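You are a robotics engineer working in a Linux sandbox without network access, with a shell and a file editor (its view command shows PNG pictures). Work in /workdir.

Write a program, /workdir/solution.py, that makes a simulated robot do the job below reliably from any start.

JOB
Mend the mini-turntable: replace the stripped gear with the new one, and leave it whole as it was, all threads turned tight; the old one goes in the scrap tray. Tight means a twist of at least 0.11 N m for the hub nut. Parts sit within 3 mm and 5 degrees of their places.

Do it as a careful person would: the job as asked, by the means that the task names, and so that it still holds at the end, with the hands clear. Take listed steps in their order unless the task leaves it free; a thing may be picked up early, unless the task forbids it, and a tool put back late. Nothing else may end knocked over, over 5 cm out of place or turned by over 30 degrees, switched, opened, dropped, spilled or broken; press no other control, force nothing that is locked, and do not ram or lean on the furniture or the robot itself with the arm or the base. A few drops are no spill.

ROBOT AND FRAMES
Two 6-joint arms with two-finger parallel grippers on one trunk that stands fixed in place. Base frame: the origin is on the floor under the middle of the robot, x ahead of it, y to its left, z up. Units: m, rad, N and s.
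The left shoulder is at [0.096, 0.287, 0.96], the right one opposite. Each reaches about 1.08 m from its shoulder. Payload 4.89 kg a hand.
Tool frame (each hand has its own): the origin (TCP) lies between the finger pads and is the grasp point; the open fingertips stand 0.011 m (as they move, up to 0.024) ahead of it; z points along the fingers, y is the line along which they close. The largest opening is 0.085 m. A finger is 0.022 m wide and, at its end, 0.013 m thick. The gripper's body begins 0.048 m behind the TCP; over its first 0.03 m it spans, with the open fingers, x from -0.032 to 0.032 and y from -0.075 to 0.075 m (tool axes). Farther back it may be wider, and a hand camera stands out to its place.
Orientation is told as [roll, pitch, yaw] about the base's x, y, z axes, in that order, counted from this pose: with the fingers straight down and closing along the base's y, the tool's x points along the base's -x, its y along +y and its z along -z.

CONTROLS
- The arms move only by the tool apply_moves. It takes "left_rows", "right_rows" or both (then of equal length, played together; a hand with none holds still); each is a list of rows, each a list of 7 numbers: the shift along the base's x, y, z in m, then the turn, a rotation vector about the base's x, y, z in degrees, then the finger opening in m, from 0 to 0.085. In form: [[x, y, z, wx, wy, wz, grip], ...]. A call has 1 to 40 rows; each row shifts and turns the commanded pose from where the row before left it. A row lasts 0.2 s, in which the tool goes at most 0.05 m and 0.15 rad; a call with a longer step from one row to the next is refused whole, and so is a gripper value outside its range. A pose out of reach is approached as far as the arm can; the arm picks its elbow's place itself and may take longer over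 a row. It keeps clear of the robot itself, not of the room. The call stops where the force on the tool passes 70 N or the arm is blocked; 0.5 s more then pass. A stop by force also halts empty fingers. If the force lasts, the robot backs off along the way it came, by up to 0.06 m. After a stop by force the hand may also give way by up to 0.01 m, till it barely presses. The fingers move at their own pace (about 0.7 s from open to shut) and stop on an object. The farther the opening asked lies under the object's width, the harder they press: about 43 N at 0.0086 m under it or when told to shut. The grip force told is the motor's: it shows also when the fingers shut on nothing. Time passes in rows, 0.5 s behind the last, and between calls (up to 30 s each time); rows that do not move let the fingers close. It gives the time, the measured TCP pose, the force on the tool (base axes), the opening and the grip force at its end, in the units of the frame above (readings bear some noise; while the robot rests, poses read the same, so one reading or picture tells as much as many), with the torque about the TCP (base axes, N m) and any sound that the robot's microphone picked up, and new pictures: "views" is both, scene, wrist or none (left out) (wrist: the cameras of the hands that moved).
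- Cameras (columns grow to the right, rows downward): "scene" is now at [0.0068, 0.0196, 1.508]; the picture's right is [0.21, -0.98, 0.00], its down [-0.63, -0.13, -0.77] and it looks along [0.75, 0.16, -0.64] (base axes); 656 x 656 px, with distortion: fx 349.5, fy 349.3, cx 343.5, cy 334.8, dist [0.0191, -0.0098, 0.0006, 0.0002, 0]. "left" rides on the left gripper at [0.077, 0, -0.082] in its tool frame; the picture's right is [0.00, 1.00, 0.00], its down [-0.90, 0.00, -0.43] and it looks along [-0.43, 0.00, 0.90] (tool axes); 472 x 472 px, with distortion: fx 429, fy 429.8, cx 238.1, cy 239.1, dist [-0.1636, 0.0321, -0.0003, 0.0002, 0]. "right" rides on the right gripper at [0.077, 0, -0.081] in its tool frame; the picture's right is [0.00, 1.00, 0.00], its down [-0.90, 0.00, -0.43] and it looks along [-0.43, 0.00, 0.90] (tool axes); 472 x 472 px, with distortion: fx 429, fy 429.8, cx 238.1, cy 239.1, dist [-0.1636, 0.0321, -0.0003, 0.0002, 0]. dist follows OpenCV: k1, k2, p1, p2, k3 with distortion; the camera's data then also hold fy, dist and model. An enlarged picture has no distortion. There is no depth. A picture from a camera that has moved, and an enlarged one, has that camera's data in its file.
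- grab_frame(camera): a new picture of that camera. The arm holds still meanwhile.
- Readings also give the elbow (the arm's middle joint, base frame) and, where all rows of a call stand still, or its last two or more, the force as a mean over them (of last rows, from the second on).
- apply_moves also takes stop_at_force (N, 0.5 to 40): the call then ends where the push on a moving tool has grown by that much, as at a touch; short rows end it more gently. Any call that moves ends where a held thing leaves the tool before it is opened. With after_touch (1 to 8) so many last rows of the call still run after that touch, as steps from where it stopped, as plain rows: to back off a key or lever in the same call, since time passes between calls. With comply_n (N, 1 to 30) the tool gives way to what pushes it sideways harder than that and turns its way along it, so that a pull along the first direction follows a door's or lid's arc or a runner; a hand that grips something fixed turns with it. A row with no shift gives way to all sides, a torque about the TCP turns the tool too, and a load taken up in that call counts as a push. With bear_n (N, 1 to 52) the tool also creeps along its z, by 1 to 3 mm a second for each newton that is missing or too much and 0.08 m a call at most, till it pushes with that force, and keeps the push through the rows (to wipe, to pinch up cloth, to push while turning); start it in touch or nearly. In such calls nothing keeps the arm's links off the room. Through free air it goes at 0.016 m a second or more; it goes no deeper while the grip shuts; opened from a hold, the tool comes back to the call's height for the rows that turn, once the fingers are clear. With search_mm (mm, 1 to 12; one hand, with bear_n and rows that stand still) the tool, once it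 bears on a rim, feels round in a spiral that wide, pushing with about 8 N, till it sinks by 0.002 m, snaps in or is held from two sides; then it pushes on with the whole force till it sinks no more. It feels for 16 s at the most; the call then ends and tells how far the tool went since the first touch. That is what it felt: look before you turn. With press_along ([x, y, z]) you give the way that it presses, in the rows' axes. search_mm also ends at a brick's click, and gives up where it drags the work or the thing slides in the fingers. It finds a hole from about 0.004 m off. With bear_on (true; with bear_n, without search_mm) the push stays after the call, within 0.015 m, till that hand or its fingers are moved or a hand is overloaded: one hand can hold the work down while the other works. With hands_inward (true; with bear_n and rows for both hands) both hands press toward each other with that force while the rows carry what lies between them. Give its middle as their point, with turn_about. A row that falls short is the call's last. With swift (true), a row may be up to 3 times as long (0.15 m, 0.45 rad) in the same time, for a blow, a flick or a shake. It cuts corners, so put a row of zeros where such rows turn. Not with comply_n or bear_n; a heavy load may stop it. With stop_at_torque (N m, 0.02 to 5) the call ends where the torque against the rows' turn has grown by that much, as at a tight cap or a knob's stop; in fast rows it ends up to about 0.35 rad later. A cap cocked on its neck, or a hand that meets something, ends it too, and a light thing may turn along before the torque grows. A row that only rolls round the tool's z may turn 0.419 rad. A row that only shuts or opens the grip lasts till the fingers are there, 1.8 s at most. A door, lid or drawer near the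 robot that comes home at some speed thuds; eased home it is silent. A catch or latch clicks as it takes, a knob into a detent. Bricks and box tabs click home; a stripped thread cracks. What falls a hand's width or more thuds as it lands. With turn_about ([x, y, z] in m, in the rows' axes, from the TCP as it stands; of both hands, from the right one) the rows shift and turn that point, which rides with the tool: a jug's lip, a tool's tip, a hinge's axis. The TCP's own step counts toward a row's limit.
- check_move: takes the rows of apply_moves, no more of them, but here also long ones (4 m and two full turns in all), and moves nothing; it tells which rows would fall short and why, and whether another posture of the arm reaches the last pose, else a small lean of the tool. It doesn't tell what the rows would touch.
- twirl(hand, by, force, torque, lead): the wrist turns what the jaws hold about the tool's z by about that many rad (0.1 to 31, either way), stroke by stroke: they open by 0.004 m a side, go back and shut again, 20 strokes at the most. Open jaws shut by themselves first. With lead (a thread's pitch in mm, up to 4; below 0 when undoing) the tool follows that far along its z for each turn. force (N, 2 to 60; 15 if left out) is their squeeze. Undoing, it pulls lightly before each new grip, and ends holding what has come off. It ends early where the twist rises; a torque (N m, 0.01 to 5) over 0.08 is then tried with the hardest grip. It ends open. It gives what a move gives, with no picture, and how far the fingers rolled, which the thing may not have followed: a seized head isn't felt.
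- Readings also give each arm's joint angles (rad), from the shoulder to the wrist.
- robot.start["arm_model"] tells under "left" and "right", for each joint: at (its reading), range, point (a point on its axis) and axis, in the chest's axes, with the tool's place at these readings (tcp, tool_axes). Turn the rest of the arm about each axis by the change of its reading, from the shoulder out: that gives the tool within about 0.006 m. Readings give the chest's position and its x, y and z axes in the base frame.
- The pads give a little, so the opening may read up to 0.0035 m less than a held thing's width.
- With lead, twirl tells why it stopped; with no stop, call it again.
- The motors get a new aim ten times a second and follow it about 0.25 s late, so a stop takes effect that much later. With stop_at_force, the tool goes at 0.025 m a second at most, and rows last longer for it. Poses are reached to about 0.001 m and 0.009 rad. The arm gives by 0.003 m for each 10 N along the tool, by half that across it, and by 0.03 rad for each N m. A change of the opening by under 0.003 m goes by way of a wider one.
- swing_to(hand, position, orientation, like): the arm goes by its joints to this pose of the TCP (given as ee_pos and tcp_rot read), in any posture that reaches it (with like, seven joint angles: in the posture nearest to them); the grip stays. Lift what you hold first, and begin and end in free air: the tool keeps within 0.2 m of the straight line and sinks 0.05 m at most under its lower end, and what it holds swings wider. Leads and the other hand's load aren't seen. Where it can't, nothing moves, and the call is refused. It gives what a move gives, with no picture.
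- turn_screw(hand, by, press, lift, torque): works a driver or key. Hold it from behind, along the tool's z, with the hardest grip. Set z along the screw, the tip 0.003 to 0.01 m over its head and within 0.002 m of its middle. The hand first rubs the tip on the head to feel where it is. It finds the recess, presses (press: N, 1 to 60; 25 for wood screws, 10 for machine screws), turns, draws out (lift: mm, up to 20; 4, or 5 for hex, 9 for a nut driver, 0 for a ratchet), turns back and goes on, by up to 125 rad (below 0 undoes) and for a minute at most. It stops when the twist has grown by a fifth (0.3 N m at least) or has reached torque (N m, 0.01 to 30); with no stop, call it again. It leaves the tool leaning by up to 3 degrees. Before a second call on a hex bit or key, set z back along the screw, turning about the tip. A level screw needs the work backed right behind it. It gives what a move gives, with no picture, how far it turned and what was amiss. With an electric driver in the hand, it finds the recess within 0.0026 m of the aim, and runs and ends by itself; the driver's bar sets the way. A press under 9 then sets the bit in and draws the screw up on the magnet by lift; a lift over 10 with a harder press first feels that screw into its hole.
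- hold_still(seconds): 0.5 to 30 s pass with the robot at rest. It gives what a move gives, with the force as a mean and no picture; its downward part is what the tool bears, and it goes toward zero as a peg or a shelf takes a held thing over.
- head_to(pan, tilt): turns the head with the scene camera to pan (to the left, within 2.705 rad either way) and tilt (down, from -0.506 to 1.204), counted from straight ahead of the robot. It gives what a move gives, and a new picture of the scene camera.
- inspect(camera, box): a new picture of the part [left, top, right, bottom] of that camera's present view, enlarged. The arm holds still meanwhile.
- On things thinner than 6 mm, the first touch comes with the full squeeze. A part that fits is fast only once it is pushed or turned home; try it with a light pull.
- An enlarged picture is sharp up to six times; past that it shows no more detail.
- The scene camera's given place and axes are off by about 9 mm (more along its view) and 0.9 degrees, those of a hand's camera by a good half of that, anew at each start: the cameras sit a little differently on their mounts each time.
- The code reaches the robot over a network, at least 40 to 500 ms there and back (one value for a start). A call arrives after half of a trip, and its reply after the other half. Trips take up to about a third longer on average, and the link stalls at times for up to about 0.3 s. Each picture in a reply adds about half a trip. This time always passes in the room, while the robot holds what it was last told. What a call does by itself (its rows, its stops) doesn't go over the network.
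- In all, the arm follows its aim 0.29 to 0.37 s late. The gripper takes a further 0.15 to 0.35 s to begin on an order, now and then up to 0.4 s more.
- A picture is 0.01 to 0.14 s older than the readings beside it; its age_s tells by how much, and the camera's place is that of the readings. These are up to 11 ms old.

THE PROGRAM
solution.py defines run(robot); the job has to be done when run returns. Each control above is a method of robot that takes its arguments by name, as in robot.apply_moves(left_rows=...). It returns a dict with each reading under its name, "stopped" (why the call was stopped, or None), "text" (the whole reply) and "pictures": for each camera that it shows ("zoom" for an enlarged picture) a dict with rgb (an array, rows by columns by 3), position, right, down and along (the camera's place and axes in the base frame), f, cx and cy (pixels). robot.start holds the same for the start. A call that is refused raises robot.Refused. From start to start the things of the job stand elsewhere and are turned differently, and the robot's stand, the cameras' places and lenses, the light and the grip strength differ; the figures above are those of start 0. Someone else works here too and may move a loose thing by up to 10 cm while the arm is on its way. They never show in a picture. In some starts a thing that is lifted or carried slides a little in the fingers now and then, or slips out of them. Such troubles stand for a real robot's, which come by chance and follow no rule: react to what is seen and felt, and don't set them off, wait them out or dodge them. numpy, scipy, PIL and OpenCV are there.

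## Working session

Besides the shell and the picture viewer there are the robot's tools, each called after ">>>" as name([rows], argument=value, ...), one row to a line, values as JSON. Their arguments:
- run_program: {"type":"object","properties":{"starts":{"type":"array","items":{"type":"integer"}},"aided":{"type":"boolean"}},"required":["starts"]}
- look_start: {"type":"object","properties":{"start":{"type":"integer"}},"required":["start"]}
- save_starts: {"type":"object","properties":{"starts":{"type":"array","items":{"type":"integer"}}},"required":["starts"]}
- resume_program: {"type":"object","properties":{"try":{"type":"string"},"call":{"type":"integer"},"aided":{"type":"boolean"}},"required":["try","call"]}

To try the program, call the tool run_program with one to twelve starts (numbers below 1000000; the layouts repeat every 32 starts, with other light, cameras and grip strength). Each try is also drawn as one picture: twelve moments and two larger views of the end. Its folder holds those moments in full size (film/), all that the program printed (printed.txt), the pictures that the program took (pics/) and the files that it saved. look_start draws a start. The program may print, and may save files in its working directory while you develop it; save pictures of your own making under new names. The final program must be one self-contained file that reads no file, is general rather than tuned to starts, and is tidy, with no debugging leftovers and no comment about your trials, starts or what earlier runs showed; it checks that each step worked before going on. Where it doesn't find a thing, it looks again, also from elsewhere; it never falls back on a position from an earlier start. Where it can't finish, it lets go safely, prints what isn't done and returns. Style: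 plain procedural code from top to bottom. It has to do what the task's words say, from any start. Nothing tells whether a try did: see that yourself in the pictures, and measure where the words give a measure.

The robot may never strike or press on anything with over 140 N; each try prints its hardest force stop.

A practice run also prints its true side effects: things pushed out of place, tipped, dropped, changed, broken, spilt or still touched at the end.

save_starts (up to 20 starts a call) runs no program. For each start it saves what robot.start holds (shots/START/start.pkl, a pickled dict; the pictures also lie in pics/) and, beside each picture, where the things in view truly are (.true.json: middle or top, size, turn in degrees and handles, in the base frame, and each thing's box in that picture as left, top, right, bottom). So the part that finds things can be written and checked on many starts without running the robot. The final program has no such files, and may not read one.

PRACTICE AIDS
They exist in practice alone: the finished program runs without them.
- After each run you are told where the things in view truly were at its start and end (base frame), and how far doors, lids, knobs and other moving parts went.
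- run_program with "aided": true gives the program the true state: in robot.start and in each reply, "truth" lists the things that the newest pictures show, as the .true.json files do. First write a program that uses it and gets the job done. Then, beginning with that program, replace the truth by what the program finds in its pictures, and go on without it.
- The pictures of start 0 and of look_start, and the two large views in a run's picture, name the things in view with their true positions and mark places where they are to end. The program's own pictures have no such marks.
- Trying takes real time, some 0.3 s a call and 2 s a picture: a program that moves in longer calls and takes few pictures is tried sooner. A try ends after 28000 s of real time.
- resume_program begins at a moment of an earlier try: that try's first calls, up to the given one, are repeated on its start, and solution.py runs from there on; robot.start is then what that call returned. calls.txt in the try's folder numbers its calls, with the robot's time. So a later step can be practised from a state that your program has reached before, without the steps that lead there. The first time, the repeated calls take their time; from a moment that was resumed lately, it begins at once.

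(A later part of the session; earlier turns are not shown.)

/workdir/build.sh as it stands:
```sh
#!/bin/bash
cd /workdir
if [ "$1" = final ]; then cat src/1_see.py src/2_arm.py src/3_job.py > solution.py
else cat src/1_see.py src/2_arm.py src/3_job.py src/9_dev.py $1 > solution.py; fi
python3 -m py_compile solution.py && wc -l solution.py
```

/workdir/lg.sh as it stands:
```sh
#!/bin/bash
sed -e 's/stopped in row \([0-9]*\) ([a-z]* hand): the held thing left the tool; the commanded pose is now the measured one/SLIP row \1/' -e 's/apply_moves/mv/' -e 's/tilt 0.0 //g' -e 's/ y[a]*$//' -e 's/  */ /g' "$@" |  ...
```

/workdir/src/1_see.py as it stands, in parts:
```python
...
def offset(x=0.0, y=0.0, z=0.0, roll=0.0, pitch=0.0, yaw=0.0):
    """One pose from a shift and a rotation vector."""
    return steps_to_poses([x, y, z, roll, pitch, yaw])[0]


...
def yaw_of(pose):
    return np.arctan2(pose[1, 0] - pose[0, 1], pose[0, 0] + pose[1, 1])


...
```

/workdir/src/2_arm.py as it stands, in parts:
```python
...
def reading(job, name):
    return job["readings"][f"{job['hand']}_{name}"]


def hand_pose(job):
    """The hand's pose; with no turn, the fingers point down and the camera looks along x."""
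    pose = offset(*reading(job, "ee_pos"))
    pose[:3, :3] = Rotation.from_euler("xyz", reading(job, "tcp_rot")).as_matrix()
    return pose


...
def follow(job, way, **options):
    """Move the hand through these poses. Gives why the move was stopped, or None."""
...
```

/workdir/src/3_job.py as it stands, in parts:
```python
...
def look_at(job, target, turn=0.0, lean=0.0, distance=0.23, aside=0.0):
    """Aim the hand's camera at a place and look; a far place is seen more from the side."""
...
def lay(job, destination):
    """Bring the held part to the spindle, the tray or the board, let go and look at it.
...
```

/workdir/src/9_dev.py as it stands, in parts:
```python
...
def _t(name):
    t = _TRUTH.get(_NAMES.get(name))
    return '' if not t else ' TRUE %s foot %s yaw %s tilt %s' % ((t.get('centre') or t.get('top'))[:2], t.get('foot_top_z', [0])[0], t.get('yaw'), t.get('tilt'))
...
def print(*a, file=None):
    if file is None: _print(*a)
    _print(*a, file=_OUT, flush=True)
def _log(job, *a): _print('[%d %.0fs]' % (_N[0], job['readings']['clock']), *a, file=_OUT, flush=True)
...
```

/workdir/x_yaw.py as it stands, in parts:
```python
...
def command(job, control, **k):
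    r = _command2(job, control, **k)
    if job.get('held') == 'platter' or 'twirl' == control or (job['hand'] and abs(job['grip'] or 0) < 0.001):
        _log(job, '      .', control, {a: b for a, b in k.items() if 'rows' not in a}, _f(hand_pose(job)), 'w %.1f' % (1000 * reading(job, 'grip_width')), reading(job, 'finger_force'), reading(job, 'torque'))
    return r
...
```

>>> run_program(starts=[1055,5016,1043,1048], aided=true)

```text
start 1055: the program ran to its end; ended at 908 s after 244 calls; force stops 0; side effects: none; picture: runs/029_start1055/film.png
truly, at the start (base frame, m): gear middle [0.812, -0.068, 0.781], turned 82.0 degrees; mini-turntable platter middle [0.76, 0.088, 0.826], turned -45.0 degrees; hub nut middle [0.76, 0.088, 0.844], turned -45.0 degrees; scrap tray top [0.955, -0.106, 0.769], turned -45.0 degrees; repair board middle [0.746, 0.074, 0.756], turned -45.0 degrees; mini-turntable base middle [0.76, 0.088, 0.807], turned -45.0 degrees; yellow painting t-shirt middle [0.629, 0.583, 0.784]
truly, at the end (base frame, m): mini-turntable platter middle [0.76, 0.089, 0.826], turned -46.0 degrees; hub nut middle [0.76, 0.089, 0.844], turned 160.0 degrees; stripped gear middle [0.957, -0.108, 0.785], turned 45.0 degrees; scrap tray top [0.955, -0.106, 0.769], turned -45.0 degrees; yellow painting t-shirt middle [0.629, 0.583, 0.784]
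platter: the platter is not where it was expected; trying again
Done: the new gear is in, the hub nut is tight and the stripped gear lies in the scrap tray.
real 1632 s, cpu 65 s, calls 244

start 5016: the program ran to its end; ended at 870 s after 257 calls; force stops 0; side effects: none; picture: runs/029_start5016/film.png
truly, at the start (base frame, m): gear middle [0.846, -0.162, 0.781], turned -50.0 degrees; mini-turntable platter middle [0.796, 0.053, 0.826], turned -45.0 degrees; hub nut middle [0.796, 0.053, 0.844], turned -45.0 degrees; scrap tray top [0.99, -0.142, 0.769], turned -45.0 degrees
truly, at the end (base frame, m): mini-turntable platter middle [0.795, 0.053, 0.826], turned -50.0 degrees; hub nut middle [0.795, 0.053, 0.844], turned 94.0 degrees; stripped gear middle [0.991, -0.141, 0.785], turned 75.0 degrees; scrap tray top [0.99, -0.142, 0.769], turned -45.0 degrees; yellow painting t-shirt middle [0.664, 0.547, 0.784]
Done: the new gear is in, the hub nut is tight and the stripped gear lies in the scrap tray.
real 1585 s, cpu 63 s, calls 257

start 1043: the program ran to its end; ended at 923 s after 249 calls; force stops 0; side effects: none; picture: runs/029_start1043/film.png
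truly, at the start (base frame, m): gear middle [0.846, -0.103, 0.781], turned -135.0 degrees; mini-turntable platter middle [0.866, 0.053, 0.826], turned -45.0 degrees; hub nut middle [0.866, 0.053, 0.844], turned -45.0 degrees; scrap tray top [1.061, -0.142, 0.769], turned -45.0 degrees
truly, at the end (base frame, m): mini-turntable platter middle [0.867, 0.053, 0.826], turned -45.0 degrees; hub nut middle [0.866, 0.053, 0.844], turned 105.0 degrees; stripped gear middle [1.06, -0.142, 0.785], turned 14.0 degrees; scrap tray top [1.061, -0.142, 0.769], turned -45.0 degrees; glue bottle middle [0.306, 0.768, 1.047], turned -10.0 degrees
Done: the new gear is in, the hub nut is tight and the stripped gear lies in the scrap tray.
real 1672 s, cpu 64 s, calls 249

start 1048: the program ran to its end; ended at 951 s after 256 calls; force stops 0; side effects: none; picture: runs/029_start1048/film.png
truly, at the start (base frame, m): gear middle [0.846, -0.162, 0.781], turned -50.0 degrees; mini-turntable platter middle [0.796, 0.053, 0.826], turned -45.0 degrees; hub nut middle [0.796, 0.053, 0.844], turned -45.0 degrees; scrap tray top [0.99, -0.142, 0.769], turned -45.0 degrees; mini-turntable base middle [0.796, 0.053, 0.807], turned -45.0 degrees
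truly, at the end (base frame, m): mini-turntable platter middle [0.795, 0.053, 0.826], turned -45.0 degrees; hub nut middle [0.795, 0.053, 0.844], turned 158.0 degrees; stripped gear middle [0.992, -0.142, 0.785], turned 75.0 degrees; scrap tray top [0.99, -0.142, 0.769], turned -45.0 degrees; yellow painting t-shirt middle [0.664, 0.547, 0.784]
new gear: the fingers did not get hold of it; trying again
bridge: it slipped out of the fingers; trying again
Done: the new gear is in, the hub nut is tight and the stripped gear lies in the scrap tray.
real 1640 s, cpu 94 s, calls 256
```

```bash
cd /workdir && ./lg.sh runs/029_start5016/log.txt | awk '/CARRY platter/{p=1} /CARRY ring board/{p=0} /CARRY new gear/{p=1} /CARRY bridge spindle/{p=0} p' | cut -c1-200 | head -90
```

```text
[45 284s] CARRY platter board
[48 288s] confirm platter True (795.0 52.7 815.6) yaw -45.0 q[0.91] TRUE [0.795, 0.053] foot 0.815 yaw -45.0 tilt 0
[52 295s] . mv {} (795.8 53.4 845.3) yaw -15.0 w 40.9 41.6 [-0.05, 0.0, 0.01]
[52 295s] shut left (795.8 53.4 845.3) yaw -15.0 w 40.9 41.6
[53 298s] . mv {'stop_at_force': 12} (796.4 53.9 894.0) yaw -15.0 tilt 0.2 w 40.9 41.6 [0.0, 0.01, 0.02]
[54 303s] . mv {} (562.0 172.8 820.3) yaw -15.0 tilt 0.2 w 40.9 41.9 [0.03, 0.01, -0.03]
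[55 306s] mv (562.0 171.9 798.9) yaw -15.0 tilt 0.2 w 40.9 TOUCH [-0.1, -0.3, -1.8] aim (562.4 173.0 820.4)
[55 306s] . mv {'stop_at_force': 4.0} (562.0 171.9 798.9) yaw -15.0 tilt 0.2 w 40.9 41.6 [0.01, 0.02, 0.0]
[55 306s] release (561.4 172.1 769.2) yaw -45.0 tilt 0.2 [-0.1, -0.3, -1.8]
[60 311s] confirm platter True (561.0 172.1 765.8) yaw -45.0 q[0.93] TRUE [0.561, 0.172] foot 0.765 yaw -50.0 tilt 0
[134 465s] CARRY new gear spindle
[136 471s] confirm new gear True (846.1 -162.3 765.8) yaw -49.6 q[0.56] TRUE [0.846, -0.162] foot 0.765 yaw -50.0 tilt 0
[139 477s] . mv {} (846.5 -162.0 804.1) yaw 40.3 tilt 0.1 w 20.0 41.9 [0.06, 0.03, -0.01]
[139 477s] shut right (846.5 -162.0 804.1) yaw 40.3 tilt 0.1 w 20.0 41.9
[140 479s] . mv {'stop_at_force': 12} (847.9 -161.9 829.5) yaw 40.3 tilt 0.2 w 20.0 41.6 [-0.01, 0.02, -0.01]
[141 483s] . mv {} (703.2 -39.8 828.9) yaw 44.8 tilt 0.3 w 20.0 41.6 [-0.02, 0.0, 0.03]
[142 486s] . mv {'stop_at_force': 4.0} (704.0 -36.7 804.1) yaw 44.7 tilt 0.1 w 20.0 41.5 [-0.08, 0.08, -0.01]
[142 486s] release (703.6 -37.0 765.8) yaw -45.3 tilt 0.1 [-0.7, -0.3, 2.5]
[146 490s] confirm new gear True (703.8 -37.0 765.8) yaw -45.3 q[0.53] TRUE [0.704, -0.037] foot 0.765 yaw -45.0 tilt 0
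[150 499s] confirm new gear True (703.9 -36.9 765.8) yaw -45.4 q[0.66] TRUE [0.704, -0.037] foot 0.765 yaw -45.0 tilt 0
[155 507s] . mv {} (703.6 -37.8 803.5) yaw -15.0 tilt 0.3 w 20.0 42.2 [0.03, 0.0, -0.04]
[155 507s] shut left (703.6 -37.8 803.5) yaw -15.0 tilt 0.3 w 20.0 42.2
[156 509s] . mv {'stop_at_force': 12} (703.5 -37.7 828.0) yaw -15.0 tilt 0.3 w 20.0 42.0 [0.03, -0.02, 0.0]
[157 512s] . mv {} (796.5 53.8 901.6) yaw -15.0 tilt 0.3 w 20.0 42.1 [0.0, 0.03, 0.0]
[158 512s] . grab_frame {'camera': 'left'} (796.5 53.8 901.6) yaw -15.0 tilt 0.3 w 20.0 42.1 [0.0, 0.03, 0.0]
[158 512s] hold was (-0.1 0.0 -37.7) yaw -30.0 tilt 0.0
[158 512s] hold True (0.2 0.2 -37.7) yaw -30.0 q[0.63, 0.65] => (796.9 54.0 863.9) yaw -45.0 tilt 0.3 TRUE [0.796, 0.054] foot 0.863 yaw -45.0 tilt 0
[158 512s] axis (795.4 52.9 765.8) yaw -45.0 q[0.94] TRUE [0.796, 0.053] foot 0.765 yaw -45.0 tilt 0
[158 512s] SEAT new gear (795.4 52.9 790.8) yaw -45.0 {'nut': np.float64(-45.0), 'platter': np.float64(-45.0), 'ring': np.float64(-45.0), 'bridge': np.float64(-45.1), 'ol
[159 515s] . mv {} (795.3 53.7 891.8) yaw -15.0 tilt 0.3 w 20.0 41.2 [0.04, 0.04, 0.01]
[160 522s] mv (795.5 53.1 834.1) yaw -15.0 tilt 0.3 w 20.0 TOUCH [0.2, -1.1, 0.9] aim (795.3 53.2 892.2)
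[160 522s] . mv {'stop_at_force': 4.0} (795.5 53.1 834.1) yaw -15.0 tilt 0.3 w 20.0 42.2 [-0.03, 0.01, -0.03]
[161 527s] mv (796.1 52.4 828.6) yaw -15.0 tilt 0.2 w 20.0 SPIRAL it sank and bears again, or is held from two [-0.4, -0.6, 0.7] aim (795.5 53.1 834.1)
[161 527s] . mv {'bear_n': 8, 'search_mm': 3} (796.1 52.4 828.6) yaw -15.0 tilt 0.2 w 20.0 42.0 [-0.01, -0.05, -0.01]
[161 527s] release (796.4 52.6 790.9) yaw -45.0 tilt 0.2 [-0.4, -0.6, 0.7]
[165 531s] axis (795.8 52.7 765.8) yaw -45.0 q[0.92] TRUE [0.796, 0.053] foot 0.765 yaw -45.0 tilt 0
[165 531s] confirm new gear True (796.0 52.6 790.8) yaw -45.2 q[0.62] TRUE [0.796, 0.053] foot 0.79 yaw -45.0 tilt 0
[202 617s] CARRY platter spindle
[205 621s] confirm platter True (561.0 172.2 765.8) yaw -45.0 q[0.93] TRUE [0.561, 0.172] foot 0.765 yaw -50.0 tilt 0
[210 629s] . mv {} (561.2 172.9 798.4) yaw -15.1 tilt 0.2 w 40.8 41.4 [-0.01, -0.03, -0.03]
[210 629s] shut left (561.2 172.9 798.4) yaw -15.1 tilt 0.2 w 40.8 41.4
[211 631s] . mv {'stop_at_force': 12} (560.2 172.1 823.7) yaw -15.1 tilt 0.2 w 40.8 40.4 [0.0, 0.02, 0.02]
[212 636s] . mv {} (794.6 52.4 896.6) yaw -15.1 tilt 0.2 w 40.8 41.0 [0.0, -0.02, 0.03]
[213 636s] . grab_frame {'camera': 'left'} (794.6 52.4 896.6) yaw -15.1 tilt 0.2 w 40.8 41.0 [0.0, -0.02, 0.03]
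[213 636s] hold was (0.1 0.0 -32.6) yaw -30.0 tilt 0.0
[213 636s] hold True (-0.0 0.0 -32.6) yaw -30.0 q[0.82, 0.84] => (794.5 52.4 864.0) yaw -45.1 tilt 0.2 TRUE [0.794, 0.052] foot 0.863 yaw -50.0 tilt 0
[213 636s] axis (794.9 52.8 765.8) yaw -45.0 q[] TRUE [0.795, 0.053] foot 0.765 yaw -45.0 tilt 0
[213 636s] SEAT platter (794.9 52.8 815.6) yaw -45.2 {'nut': np.float64(-45.0), 'platter': np.float64(-45.2), 'ring': np.float64(-45.0), 'bridge': np.float64(-45.1), 'old
[214 639s] . mv {} (795.7 53.4 887.9) yaw -15.1 tilt 0.2 w 40.8 41.8 [0.06, -0.02, 0.05]
[215 644s] mv (794.9 52.6 855.1) yaw -15.1 tilt 0.1 w 40.8 TOUCH [0.6, -0.1, 0.5] aim (795.3 53.1 887.6)
[215 644s] . mv {'stop_at_force': 4.0} (794.9 52.6 855.1) yaw -15.1 tilt 0.1 w 40.8 41.2 [-0.03, -0.02, 0.02]
[216 647s] mv (795.2 53.0 848.0) yaw -15.1 tilt 0.3 w 40.8 SPIRAL it sank and bears again, or is held from two [-0.2, 0.2, 0.2] aim (794.9 52.6 855.1)
[216 647s] . mv {'bear_n': 8, 'search_mm': 3} (795.2 53.0 848.0) yaw -15.1 tilt 0.3 w 40.8 42.2 [0.04, 0.03, 0.05]
[216 647s] release (795.0 53.0 815.4) yaw -45.1 tilt 0.3 [-0.2, 0.2, 0.2]
[220 651s] confirm platter True (795.0 53.1 815.6) yaw -45.1 q[0.9] TRUE [0.795, 0.053] foot 0.815 yaw -50.0 tilt 0
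[220 651s] CARRY nut spindle
[223 655s] confirm nut True (720.9 261.9 765.8) yaw 45.5 q[0.89] TRUE [0.721, 0.262] foot 0.765 yaw -169.0 tilt 0
[226 660s] . mv {} (721.6 261.7 790.4) yaw -14.7 tilt 0.3 w 24.3 41.9 [0.03, 0.0, -0.04]
[226 660s] shut left (721.6 261.7 790.4) yaw -14.7 tilt 0.3 w 24.3 41.9
[227 662s] . mv {'stop_at_force': 12} (722.4 260.3 813.7) yaw -14.7 tilt 0.3 w 24.3 41.4 [0.02, -0.01, -0.05]
[228 667s] . mv {} (794.5 53.5 889.4) yaw -104.9 tilt 0.2 w 24.3 42.1 [-0.03, -0.02, 0.0]
[229 667s] . grab_frame {'camera': 'left'} (794.5 53.5 889.4) yaw -104.9 tilt 0.2 w 24.3 42.1 [-0.03, -0.02, 0.0]
[229 667s] hold was (-0.7 0.0 -24.6) yaw 60.0 tilt 0.0
[229 667s] hold True (-0.2 0.2 -24.6) yaw 60.0 q[0.88, 0.89] => (794.7 53.6 864.8) yaw -44.9 tilt 0.2 TRUE [0.795, 0.054] foot 0.864 yaw 101.0 tilt 1
[229 667s] axis (795.0 53.6 765.8) yaw -45.0 q[0.86] TRUE [0.795, 0.053] foot 0.765 yaw -45.0 tilt 0
[229 667s] SEAT nut (795.0 53.6 843.8) yaw -45.0 {'nut': np.float64(-45.0), 'platter': np.float64(-45.2), 'ring': np.float64(-45.0), 'bridge': np.float64(-45.1), 'old gea
[230 669s] . mv {} (794.7 53.1 878.7) yaw -104.9 tilt 0.2 w 24.3 41.6 [0.01, -0.01, 0.01]
[231 671s] mv (794.6 52.3 868.6) yaw -104.9 tilt 0.2 w 24.3 TOUCH [1.4, 0.3, -2.5] aim (794.7 53.2 879.1)
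[231 671s] . mv {'stop_at_force': 4.0} (794.6 52.3 868.6) yaw -104.9 tilt 0.2 w 24.3 42.1 [-0.07, -0.28, -0.02]
[231 671s] release (794.9 52.4 844.0) yaw -44.9 tilt 0.2 [1.4, 0.3, -2.5]
[236 676s] axis (794.9 53.1 765.8) yaw -45.0 q[0.88] TRUE [0.795, 0.053] foot 0.765 yaw -45.0 tilt 0
[236 676s] confirm nut True (794.8 53.1 844.7) yaw -44.9 q[0.9] TRUE [0.795, 0.053] foot 0.843 yaw 100.0 tilt 0
[236 676s] TIGHTEN
[238 680s] axis (794.9 53.3 765.8) yaw -45.0 q[0.92] TRUE [0.795, 0.053] foot 0.765 yaw -45.0 tilt 0
[238 680s] confirm nut True (794.8 53.1 843.6) yaw -44.9 q[0.92] TRUE [0.795, 0.053] foot 0.843 yaw 100.0 tilt 0
[242 739s] twirl (794.4 53.7 868.8) yaw -108.7 tilt 0.7 w 35.5 13.998 None [0.8, 0.4, -0.4] aim (794.5 52.9 870.2)
[242 739s] . twirl {'hand': 'left', 'by': 14, 'force': 30, 'lead': 1.0, 'torque': 0.16} (794.4 53.7 868.8) yaw -108.7 tilt 0.7 w 35.5 0.0 [-0.02, -0.02, -0.01]
[244 795s] twirl (795.2 52.1 866.3) yaw -108.0 tilt 1.0 w 35.9 13.998 None [0.3, 0.0, -0.2] aim (794.6 53.5 867.6)
[244 795s] . twirl {'hand': 'left', 'by': 14, 'force': 30, 'lead': 1.0, 'torque': 0.16} (795.2 52.1 866.3) yaw -108.0 tilt 1.0 w 35.9 0.0 [-0.04, -0.01, 0.03]
[246 849s] twirl (794.2 53.0 862.8) yaw -5.0 tilt 0.7 w 35.7 9.582 the twist at the wrist rose to the torque asked for [0.2, 0.4, 0.6] aim (794.6 52.6 864.6)
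[246 849s] . twirl {'hand': 'left', 'by': 14, 'force': 30, 'lead': 1.0, 'torque': 0.16} (794.2 53.0 862.8) yaw -5.0 tilt 0.7 w 35.7 0.1 [0.0, 0.0, 0.01]
[249 852s] axis (794.8 52.8 765.8) yaw -45.0 q[0.89] TRUE [0.795, 0.053] foot 0.765 yaw -45.0 tilt 0
[249 852s] confirm nut True (794.9 52.6 837.8) yaw -44.9 q[0.92] TRUE [0.795, 0.053] foot 0.837 yaw 94.0 tilt 0
[254 863s] confirm tray True (991.5 -144.1 765.8) yaw -45.0 q[0.88] TRUE [0.99, -0.142] foot 0.765 yaw -45.0 tilt 0
[254 863s] confirm old gear True (989.6 -140.8 769.8) yaw 75.0 q[0.65] TRUE [0.991, -0.141] foot 0.769 yaw 75.0 tilt 0
[254 863s] CARRY old gear tray
Done: the new gear is in, the hub nut is tight and the stripped gear lies in the scrap tray.
real 1585 s, cpu 63 s, calls 257
```

```bash
cd /workdir && cat > solution.py <<'E'
import numpy as np
def run(robot):
    def show(tag, r):
        t = {x['name']: x for x in r.get('truth') or []}
        print(tag, 'yaw %.2f' % np.degrees(r['left_tcp_rot'][2]), np.round(np.array(r['left_ee_pos']) * 1000, 1), r['left_torque'], r['left_wrist_force'], 't %.1f' % r['clock'], str(r['stopped'])[:90],
              {n: (x.get('yaw'), (x.get('centre') or x.get('top'))) for n, x in t.items() if 'platter' in n or 'base' in n or 'gear' in n})
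    def turn(step, n, torque=None):
        k = dict(stop_at_torque=torque) if torque else {}
        r = robot.apply_moves(left_rows=[[0, 0, 0, 0, 0, step, 0]] * n, views='wrist', **k)
        show('%s x %d @%s' % (step, n, torque), r)
        return r
    print(robot.start['left_tcp_rot'], robot.start['left_ee_pos'])
    turn(0, 2)
    for torque, step in ((0.05, 0.4), (0.1, 0.4), (0.15, 0.4)):
        for way in (1, -1):
            r = turn(way * step, 40, torque)
            turn(0, 3)
            turn(-way * 1.0, 3)
E
sed -n 212,218p runs/029_start5016/calls.txt
```

```text
212 636.2 s apply_moves
213 636.3 s grab_frame
214 639.1 s apply_moves
215 643.5 s apply_moves
216 646.9 s apply_moves
217 648.6 s apply_moves
218 649.7 s apply_moves
```

>>> resume_program(try="029_start5016", call=216, aided=true)

```text
start 5016: the program ran to its end; ended at 703 s after 19 calls; force stops 2, the hardest at 98 N; side effects: tt foot is still touched; picture: runs/030_start5016/film.png
truly, at the start (base frame, m): gear middle [0.846, -0.162, 0.781], turned -50.0 degrees; mini-turntable platter middle [0.796, 0.053, 0.826], turned -45.0 degrees; hub nut middle [0.796, 0.053, 0.844], turned -45.0 degrees; scrap tray top [0.99, -0.142, 0.769], turned -45.0 degrees
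truly, at the end (base frame, m): gear middle [0.733, -0.076, 0.781], turned -45.0 degrees; gear bridge middle [0.868, 0.134, 0.776], turned 92.0 degrees; slip ring middle [0.926, 0.172, 0.744], turned 148.0 degrees; mini-turntable platter middle [0.591, 0.133, 0.776], turned -45.0 degrees; stripped gear middle [0.869, 0.139, 0.787], turned 9.0 degrees; scrap tray top [1.017, -0.183, 0.769], turned -45.0 degrees; mini-turntable base middle [0.817, 0.021, 0.816], turned -44.0 degrees; repair board middle [0.81, -0.002, 0.756], turned -45.0 degrees; scrap tray middle [1.017, -0.183, 0.776], turned -45.0 degrees; turntable leaflet middle [0.976, 0.302, 0.873], turned -46.0 degrees
 {'gear': (-45.0, [0.733, -0.076, 0.781]), 'gear bridge': (92.0, [0.868, 0.134, 0.777]), 'mini-turntable platter': (-45.0, [0.591, 0.133, 0.776]), 'stripped gear': (9.0, [0.869, 0.139, 0.787]), 'mini-turntable base': (-45.0, [0.817, 0.021, 0.816])}
1.0 x 3 @None yaw 64.86 [868.3   4.7 822. ] [0.03, 0.01, 0.01] [-1.4, 0.4, 2.4] t 679.6 None {'gear': (-45.0, [0.733, -0.076, 0.781]), 'gear bridge': (92.0, [0.868, 0.134, 0.777]), 'mini-turntable platter': (-45.0, [0.591, 0.133, 0.776]), 'stripped gear': (9.0, [0.869, 0.139, 0.787]), 'mini-turntable base': (-45.0, [0.817, 0.021, 0.816])}
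0.4 x 40 @0.15 yaw 80.79 [867.5   4.6 821.9] [-0.01, -0.01, -0.03] [0.3, 0.2, 1.1] t 688.4 None {'gear': (-45.0, [0.733, -0.076, 0.781]), 'gear bridge': (92.0, [0.868, 0.134, 0.776]), 'mini-turntable platter': (-45.0, [0.591, 0.133, 0.776]), 'mini-turntable base': (-45.0, [0.817, 0.021, 0.816])}
0 x 3 @None yaw 80.79 [867.7   4.5 822. ] [0.01, -0.03, 0.0] [-0.4, 0.0, -0.5] t 689.8 None {'gear': (-45.0, [0.733, -0.076, 0.781]), 'gear bridge': (92.0, [0.868, 0.134, 0.776]), 'mini-turntable platter': (-45.0, [0.591, 0.133, 0.776]), 'mini-turntable base': (-45.0, [0.817, 0.021, 0.816])}
-1.0 x 3 @None yaw 78.21 [867.    4.5 822.4] [-0.01, 0.03, 0.02] [1.1, 1.0, -0.4] t 691.1 None {'gear': (-45.0, [0.733, -0.076, 0.781]), 'gear bridge': (92.0, [0.868, 0.134, 0.776]), 'mini-turntable platter': (-45.0, [0.591, 0.133, 0.776]), 'mini-turntable base': (-45.0, [0.817, 0.021, 0.816])}
-0.4 x 40 @0.15 yaw 62.11 [867.4   5.4 822.2] [0.06, 0.05, -0.01] [-1.0, -0.2, 2.0] t 699.8 None {'gear': (-45.0, [0.733, -0.076, 0.781]), 'gear bridge': (92.0, [0.868, 0.134, 0.777]), 'mini-turntable platter': (-45.0, [0.591, 0.133, 0.776]), 'stripped gear': (9.0, [0.869, 0.139, 0.787]), 'mini-turntable base': (-45.0, [0.817, 0.021, 0.816])}
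0 x 3 @None yaw 62.11 [867.4   5.4 822.1] [0.04, 0.03, 0.02] [-0.6, 0.6, 2.5] t 701.2 None {'gear': (-45.0, [0.733, -0.076, 0.781]), 'gear bridge': (92.0, [0.868, 0.134, 0.777]), 'mini-turntable platter': (-45.0, [0.591, 0.133, 0.776]), 'stripped gear': (9.0, [0.869, 0.139, 0.787]), 'mini-turntable base': (-45.0, [0.817, 0.021, 0.816])}
1.0 x 3 @None yaw 64.69 [867.6   6.3 822.2] [0.0, -0.05, 0.01] [0.3, 0.0, 0.2] t 702.5 None {'gear': (-45.0, [0.733, -0.076, 0.781]), 'gear bridge': (92.0, [0.868, 0.134, 0.776]), 'mini-turntable platter': (-45.0, [0.591, 0.133, 0.776]), 'stripped gear': (9.0, [0.869, 0.139, 0.787]), 'mini-turntable base': (-44.0, [0.817, 0.021, 0.816])}
```

View /workdir/runs/030_start5016/film.png

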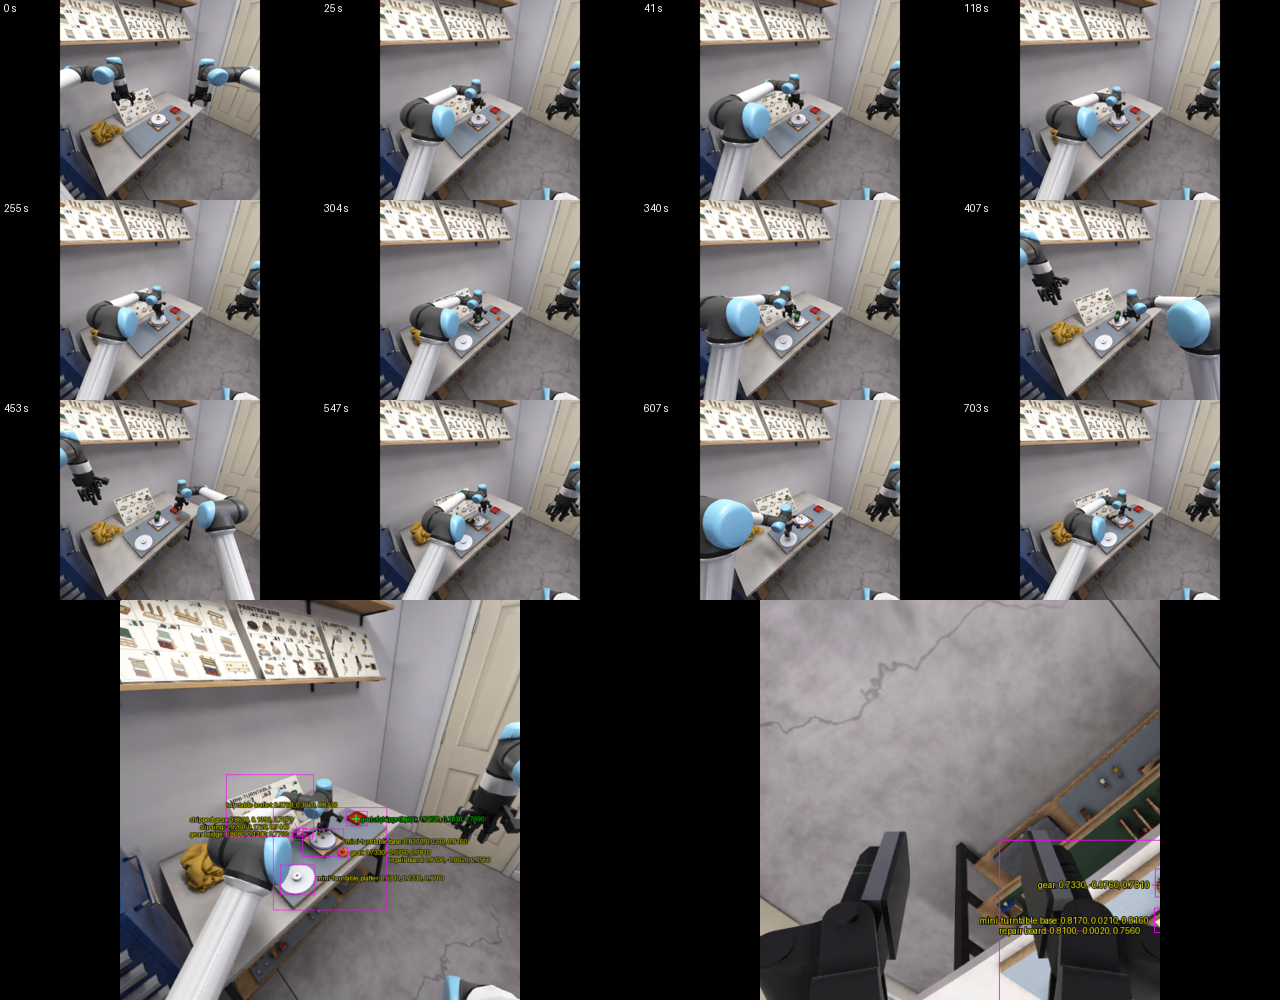

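```bash
cd /workdir && head -4 runs/030_start5016/printed.txt | cut -c1-420; head -5 runs/030_start5016/calls.txt; wc -l runs/030_start5016/calls.txt; ls runs/030_start5016
```

```text
[-0.124, -0.045, 1.375] [0.8668, 0.0059, 0.8219]
0 x 2 @None yaw 78.72 [866.9   5.8 821.9] [0.21, 0.05, 0.0] [-0.8, 2.8, 7.2] t 640.4 None {'gear': (-45.0, [0.733, -0.076, 0.781]), 'gear bridge': (92.0, [0.868, 0.134, 0.777]), 'mini-turntable platter': (-45.0, [0.591, 0.133, 0.776]), 'mini-turntable base': (-45.0, [0.817, 0.021, 0.816])}
0.4 x 40 @0.05 yaw 80.90 [867.2   5.7 822.1] [-0.01, -0.02, -0.01] [-1.6, -0.8, 0.3] t 642.7 stopped in row 7 (left hand): the torque grew by the amount asked; the commanded pose is n {'gear': (-45.0, [0.733, -0.076, 0.781]), 'gear bridge': (92.0, [0.868, 0.134, 0.776]), 'mini-turntable platter': (-45.0, [0.591, 0.133, 0.776]), 'mini-turntable base': (-45.0, [0.817, 0.021, 0.816])}
0 x 3 @None yaw 81.02 [867.2   5.8 822.1] [0.02, 0.0, -0.01] [-0.4, -0.5, 1.4] t 644.0 None {'gear': (-45.0, [0.733, -0.076, 0.781]), 'gear bridge': (92.0, [0.868, 0.134, 0.776]), 'mini-turntable platter': (-45.0, [0.591, 0.133, 0.776]), 'mini-turntable base': (-45.0, [0.817, 0.021, 0.816])}
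1 1.1 s head_to
2 12.2 s apply_moves
3 13.2 s apply_moves
4 16.1 s apply_moves
5 16.2 s grab_frame
235 runs/030_start5016/calls.txt
calls.txt
film
film.png
pics
printed.txt
solution.py
```

```bash
cd /workdir && cat > x_play.py <<'E'


def _show(job, tag):
    r = command(job, 'grab_frame', camera=job['hand'])
    _log(job, '   PLAY', tag, 'hand %.2f' % np.degrees(yaw_of(hand_pose(job))), np.round(hand_pose(job)[:3, 3] * 1000, 1), 'model %.2f' % np.degrees(yaw_of(hand_pose(job) @ job['hold'])),
         {n: _TRUTH[n].get('yaw') for n in ('mini-turntable platter', 'mini-turntable base', 'gear') if n in _TRUTH})
def _turn(job, total, step, **k):
    n = int(abs(total) / step)
    s = follow(job, [job['aim'] @ offset(yaw=np.radians(total) * i / n) for i in range(1, n + 1)], **k)
    tq = reading(job, 'torque')
    _show(job, '%+d by %.1f %s stop=%s tq %s' % (total, step, k, bool(s), tq))
_seat = seat_part
def seat_part(job, seat):
    _seat(job, seat)
    if job['held'] != 'platter': return
    job['aim'] = hand_pose(job)
    _show(job, 'seated')
    for torque, step in ((0.06, 0.4), (0.1, 0.4), (0.1, 0.8)):
        ends = []
        for way in (1, -1):
            _turn(job, way * 22, step, stop_at_torque=torque)
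            ends.append(yaw_of(hand_pose(job)))
            _turn(job, -way * 3, 1)
        _turn(job, np.degrees(np.mean(ends) - yaw_of(job['aim'])), 1)
    lay(job, 'board')
    view = look_at(job, job['things']['base'] @ offset(z=0.04))
    _log(job, 'GEAR after', _t('new gear'), _t('base'), _t('bridge'), _t('platter'))
    raise KeyboardInterrupt
_run2 = _run
def _run(robot):
    try: _run2(robot)
    except KeyboardInterrupt: pass
E
./build.sh x_play.py
```

```text
1678 solution.py
```

>>> run_program(starts=[0,4,12,13], aided=true)

```text
start 0: the program ran to its end; ended at 586 s after 197 calls; force stops 0; side effects: none; picture: runs/031_start0/film.png
truly, at the start (base frame, m): gear middle [0.873, 0.115, 0.781], turned 114.0 degrees; mini-turntable platter middle [0.796, 0.265, 0.826], turned -45.0 degrees; hub nut middle [0.796, 0.265, 0.844], turned -45.0 degrees; scrap tray top [0.99, 0.07, 0.769], turned -45.0 degrees; mini-turntable base middle [0.796, 0.265, 0.807], turned -45.0 degrees; repair board middle [0.781, 0.251, 0.756], turned -45.0 degrees; yellow painting t-shirt middle [0.664, 0.759, 0.784]
truly, at the end (base frame, m): gear middle [0.795, 0.264, 0.806], turned 133.0 degrees; gear bridge middle [0.795, 0.265, 0.804], turned -45.0 degrees; slip ring middle [0.795, 0.264, 0.811], turned -45.0 degrees; mini-turntable platter middle [0.562, 0.386, 0.776], turned -45.0 degrees; hub nut middle [0.721, 0.474, 0.772], turned -17.0 degrees; stripped gear middle [0.992, 0.071, 0.785], turned 105.0 degrees; scrap tray top [0.99, 0.07, 0.769], turned -45.0 degrees; mini-turntable base middle [0.795, 0.265, 0.807], turned -45.0 degrees; repair board middle [0.781, 0.251, 0.756], turned -45.0 degrees; scrap tray middle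 [0.99, 0.07, 0.776], turned -45.0 degrees; turntable leaflet middle [1.135, 0.344, 0.873], turned -58.0 degrees
real 974 s, cpu 45 s, calls 197

start 4: the program ran to its end; ended at 561 s after 183 calls; force stops 0; side effects: none; picture: runs/031_start4/film.png
truly, at the start (base frame, m): gear middle [0.479, -0.527, 0.781], turned 170.0 degrees; mini-turntable platter middle [0.6, -0.425, 0.826], turned -90.0 degrees; hub nut middle [0.6, -0.425, 0.844], turned -90.0 degrees; scrap tray top [0.595, -0.585, 0.769], turned 10.0 degrees; scrap tray middle [0.595, -0.585, 0.776], turned 10.0 degrees; mini-turntable base middle [0.6, -0.425, 0.807], turned -90.0 degrees; repair board middle [0.58, -0.425, 0.756], turned -90.0 degrees
truly, at the end (base frame, m): gear middle [0.599, -0.425, 0.806], turned 147.0 degrees; gear bridge middle [0.6, -0.425, 0.804], turned -90.0 degrees; slip ring middle [0.6, -0.426, 0.811], turned -90.0 degrees; mini-turntable platter middle [0.521, -0.175, 0.776], turned -90.0 degrees; hub nut middle [0.696, -0.226, 0.772], turned 43.0 degrees; stripped gear middle [0.594, -0.586, 0.785], turned -80.0 degrees; scrap tray top [0.595, -0.585, 0.769], turned 10.0 degrees; mini-turntable base middle [0.6, -0.425, 0.807], turned -90.0 degrees; repair board middle [0.58, -0.425, 0.756], turned -90.0 degrees; scrap tray middle [0.595, -0.585, 0.776], turned 10.0 degrees; turntable leaflet middle [0.957, -0.524, 0.873], turned -94.0 degrees
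real 966 s, cpu 34 s, calls 183

start 12: the program ran to its end; ended at 652 s after 214 calls; force stops 0; side effects: none; picture: runs/031_start12/film.png
truly, at the start (base frame, m): gear middle [0.807, -0.024, 0.781], turned -27.0 degrees; mini-turntable platter middle [0.76, 0.23, 0.826], turned -45.0 degrees; hub nut middle [0.76, 0.23, 0.844], turned -45.0 degrees; scrap tray top [0.866, 0.069, 0.769], turned -57.0 degrees; mini-turntable base middle [0.76, 0.23, 0.807], turned -45.0 degrees; repair board middle [0.746, 0.216, 0.756], turned -45.0 degrees; scrap tray middle [0.866, 0.069, 0.776], turned -57.0 degrees
truly, at the end (base frame, m): gear middle [0.76, 0.229, 0.806], turned -46.0 degrees; gear bridge middle [0.76, 0.229, 0.804], turned -45.0 degrees; slip ring middle [0.76, 0.229, 0.811], turned -48.0 degrees; mini-turntable platter middle [0.524, 0.348, 0.776], turned -45.0 degrees; hub nut middle [0.687, 0.438, 0.772], turned -13.0 degrees; stripped gear middle [0.864, 0.066, 0.785], turned -57.0 degrees; scrap tray top [0.866, 0.069, 0.769], turned -57.0 degrees; mini-turntable base middle [0.76, 0.229, 0.807], turned -45.0 degrees; repair board middle [0.746, 0.215, 0.756], turned -45.0 degrees; scrap tray middle [0.866, 0.069, 0.776], turned -57.0 degrees; turntable leaflet middle [1.096, 0.331, 0.873], turned -53.0 degrees
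ring: it slipped out of the fingers; trying again
real 1047 s, cpu 54 s, calls 214

start 13: the program ran to its end; ended at 750 s after 226 calls; force stops 0; side effects: none; picture: runs/031_start13/film.png
truly, at the start (base frame, m): gear middle [0.888, 0.062, 0.781], turned 37.0 degrees; mini-turntable platter middle [0.76, 0.159, 0.826], turned -45.0 degrees; hub nut middle [0.76, 0.159, 0.844], turned -45.0 degrees; scrap tray top [0.955, -0.036, 0.769], turned -45.0 degrees; yellow painting t-shirt middle [0.629, 0.653, 0.784]; mini-turntable base middle [0.76, 0.159, 0.807], turned -45.0 degrees; repair board middle [0.746, 0.145, 0.756], turned -45.0 degrees
truly, at the end (base frame, m): gear middle [0.76, 0.159, 0.806], turned 13.0 degrees; gear bridge middle [0.761, 0.159, 0.804], turned -45.0 degrees; slip ring middle [0.76, 0.159, 0.811], turned -45.0 degrees; mini-turntable platter middle [0.527, 0.279, 0.776], turned -45.0 degrees; hub nut middle [0.687, 0.366, 0.772], turned -17.0 degrees; stripped gear middle [0.955, -0.036, 0.785], turned 105.0 degrees; scrap tray top [0.955, -0.036, 0.769], turned -45.0 degrees; mini-turntable base middle [0.76, 0.159, 0.807], turned -45.0 degrees; repair board middle [0.746, 0.145, 0.756], turned -45.0 degrees; turntable leaflet middle [0.992, 0.334, 0.873], turned -57.0 degrees; scrap tray middle [0.955, -0.036, 0.776], turned -45.0 degrees
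platter: the fingers did not get hold of it; trying again
real 1154 s, cpu 63 s, calls 226
```

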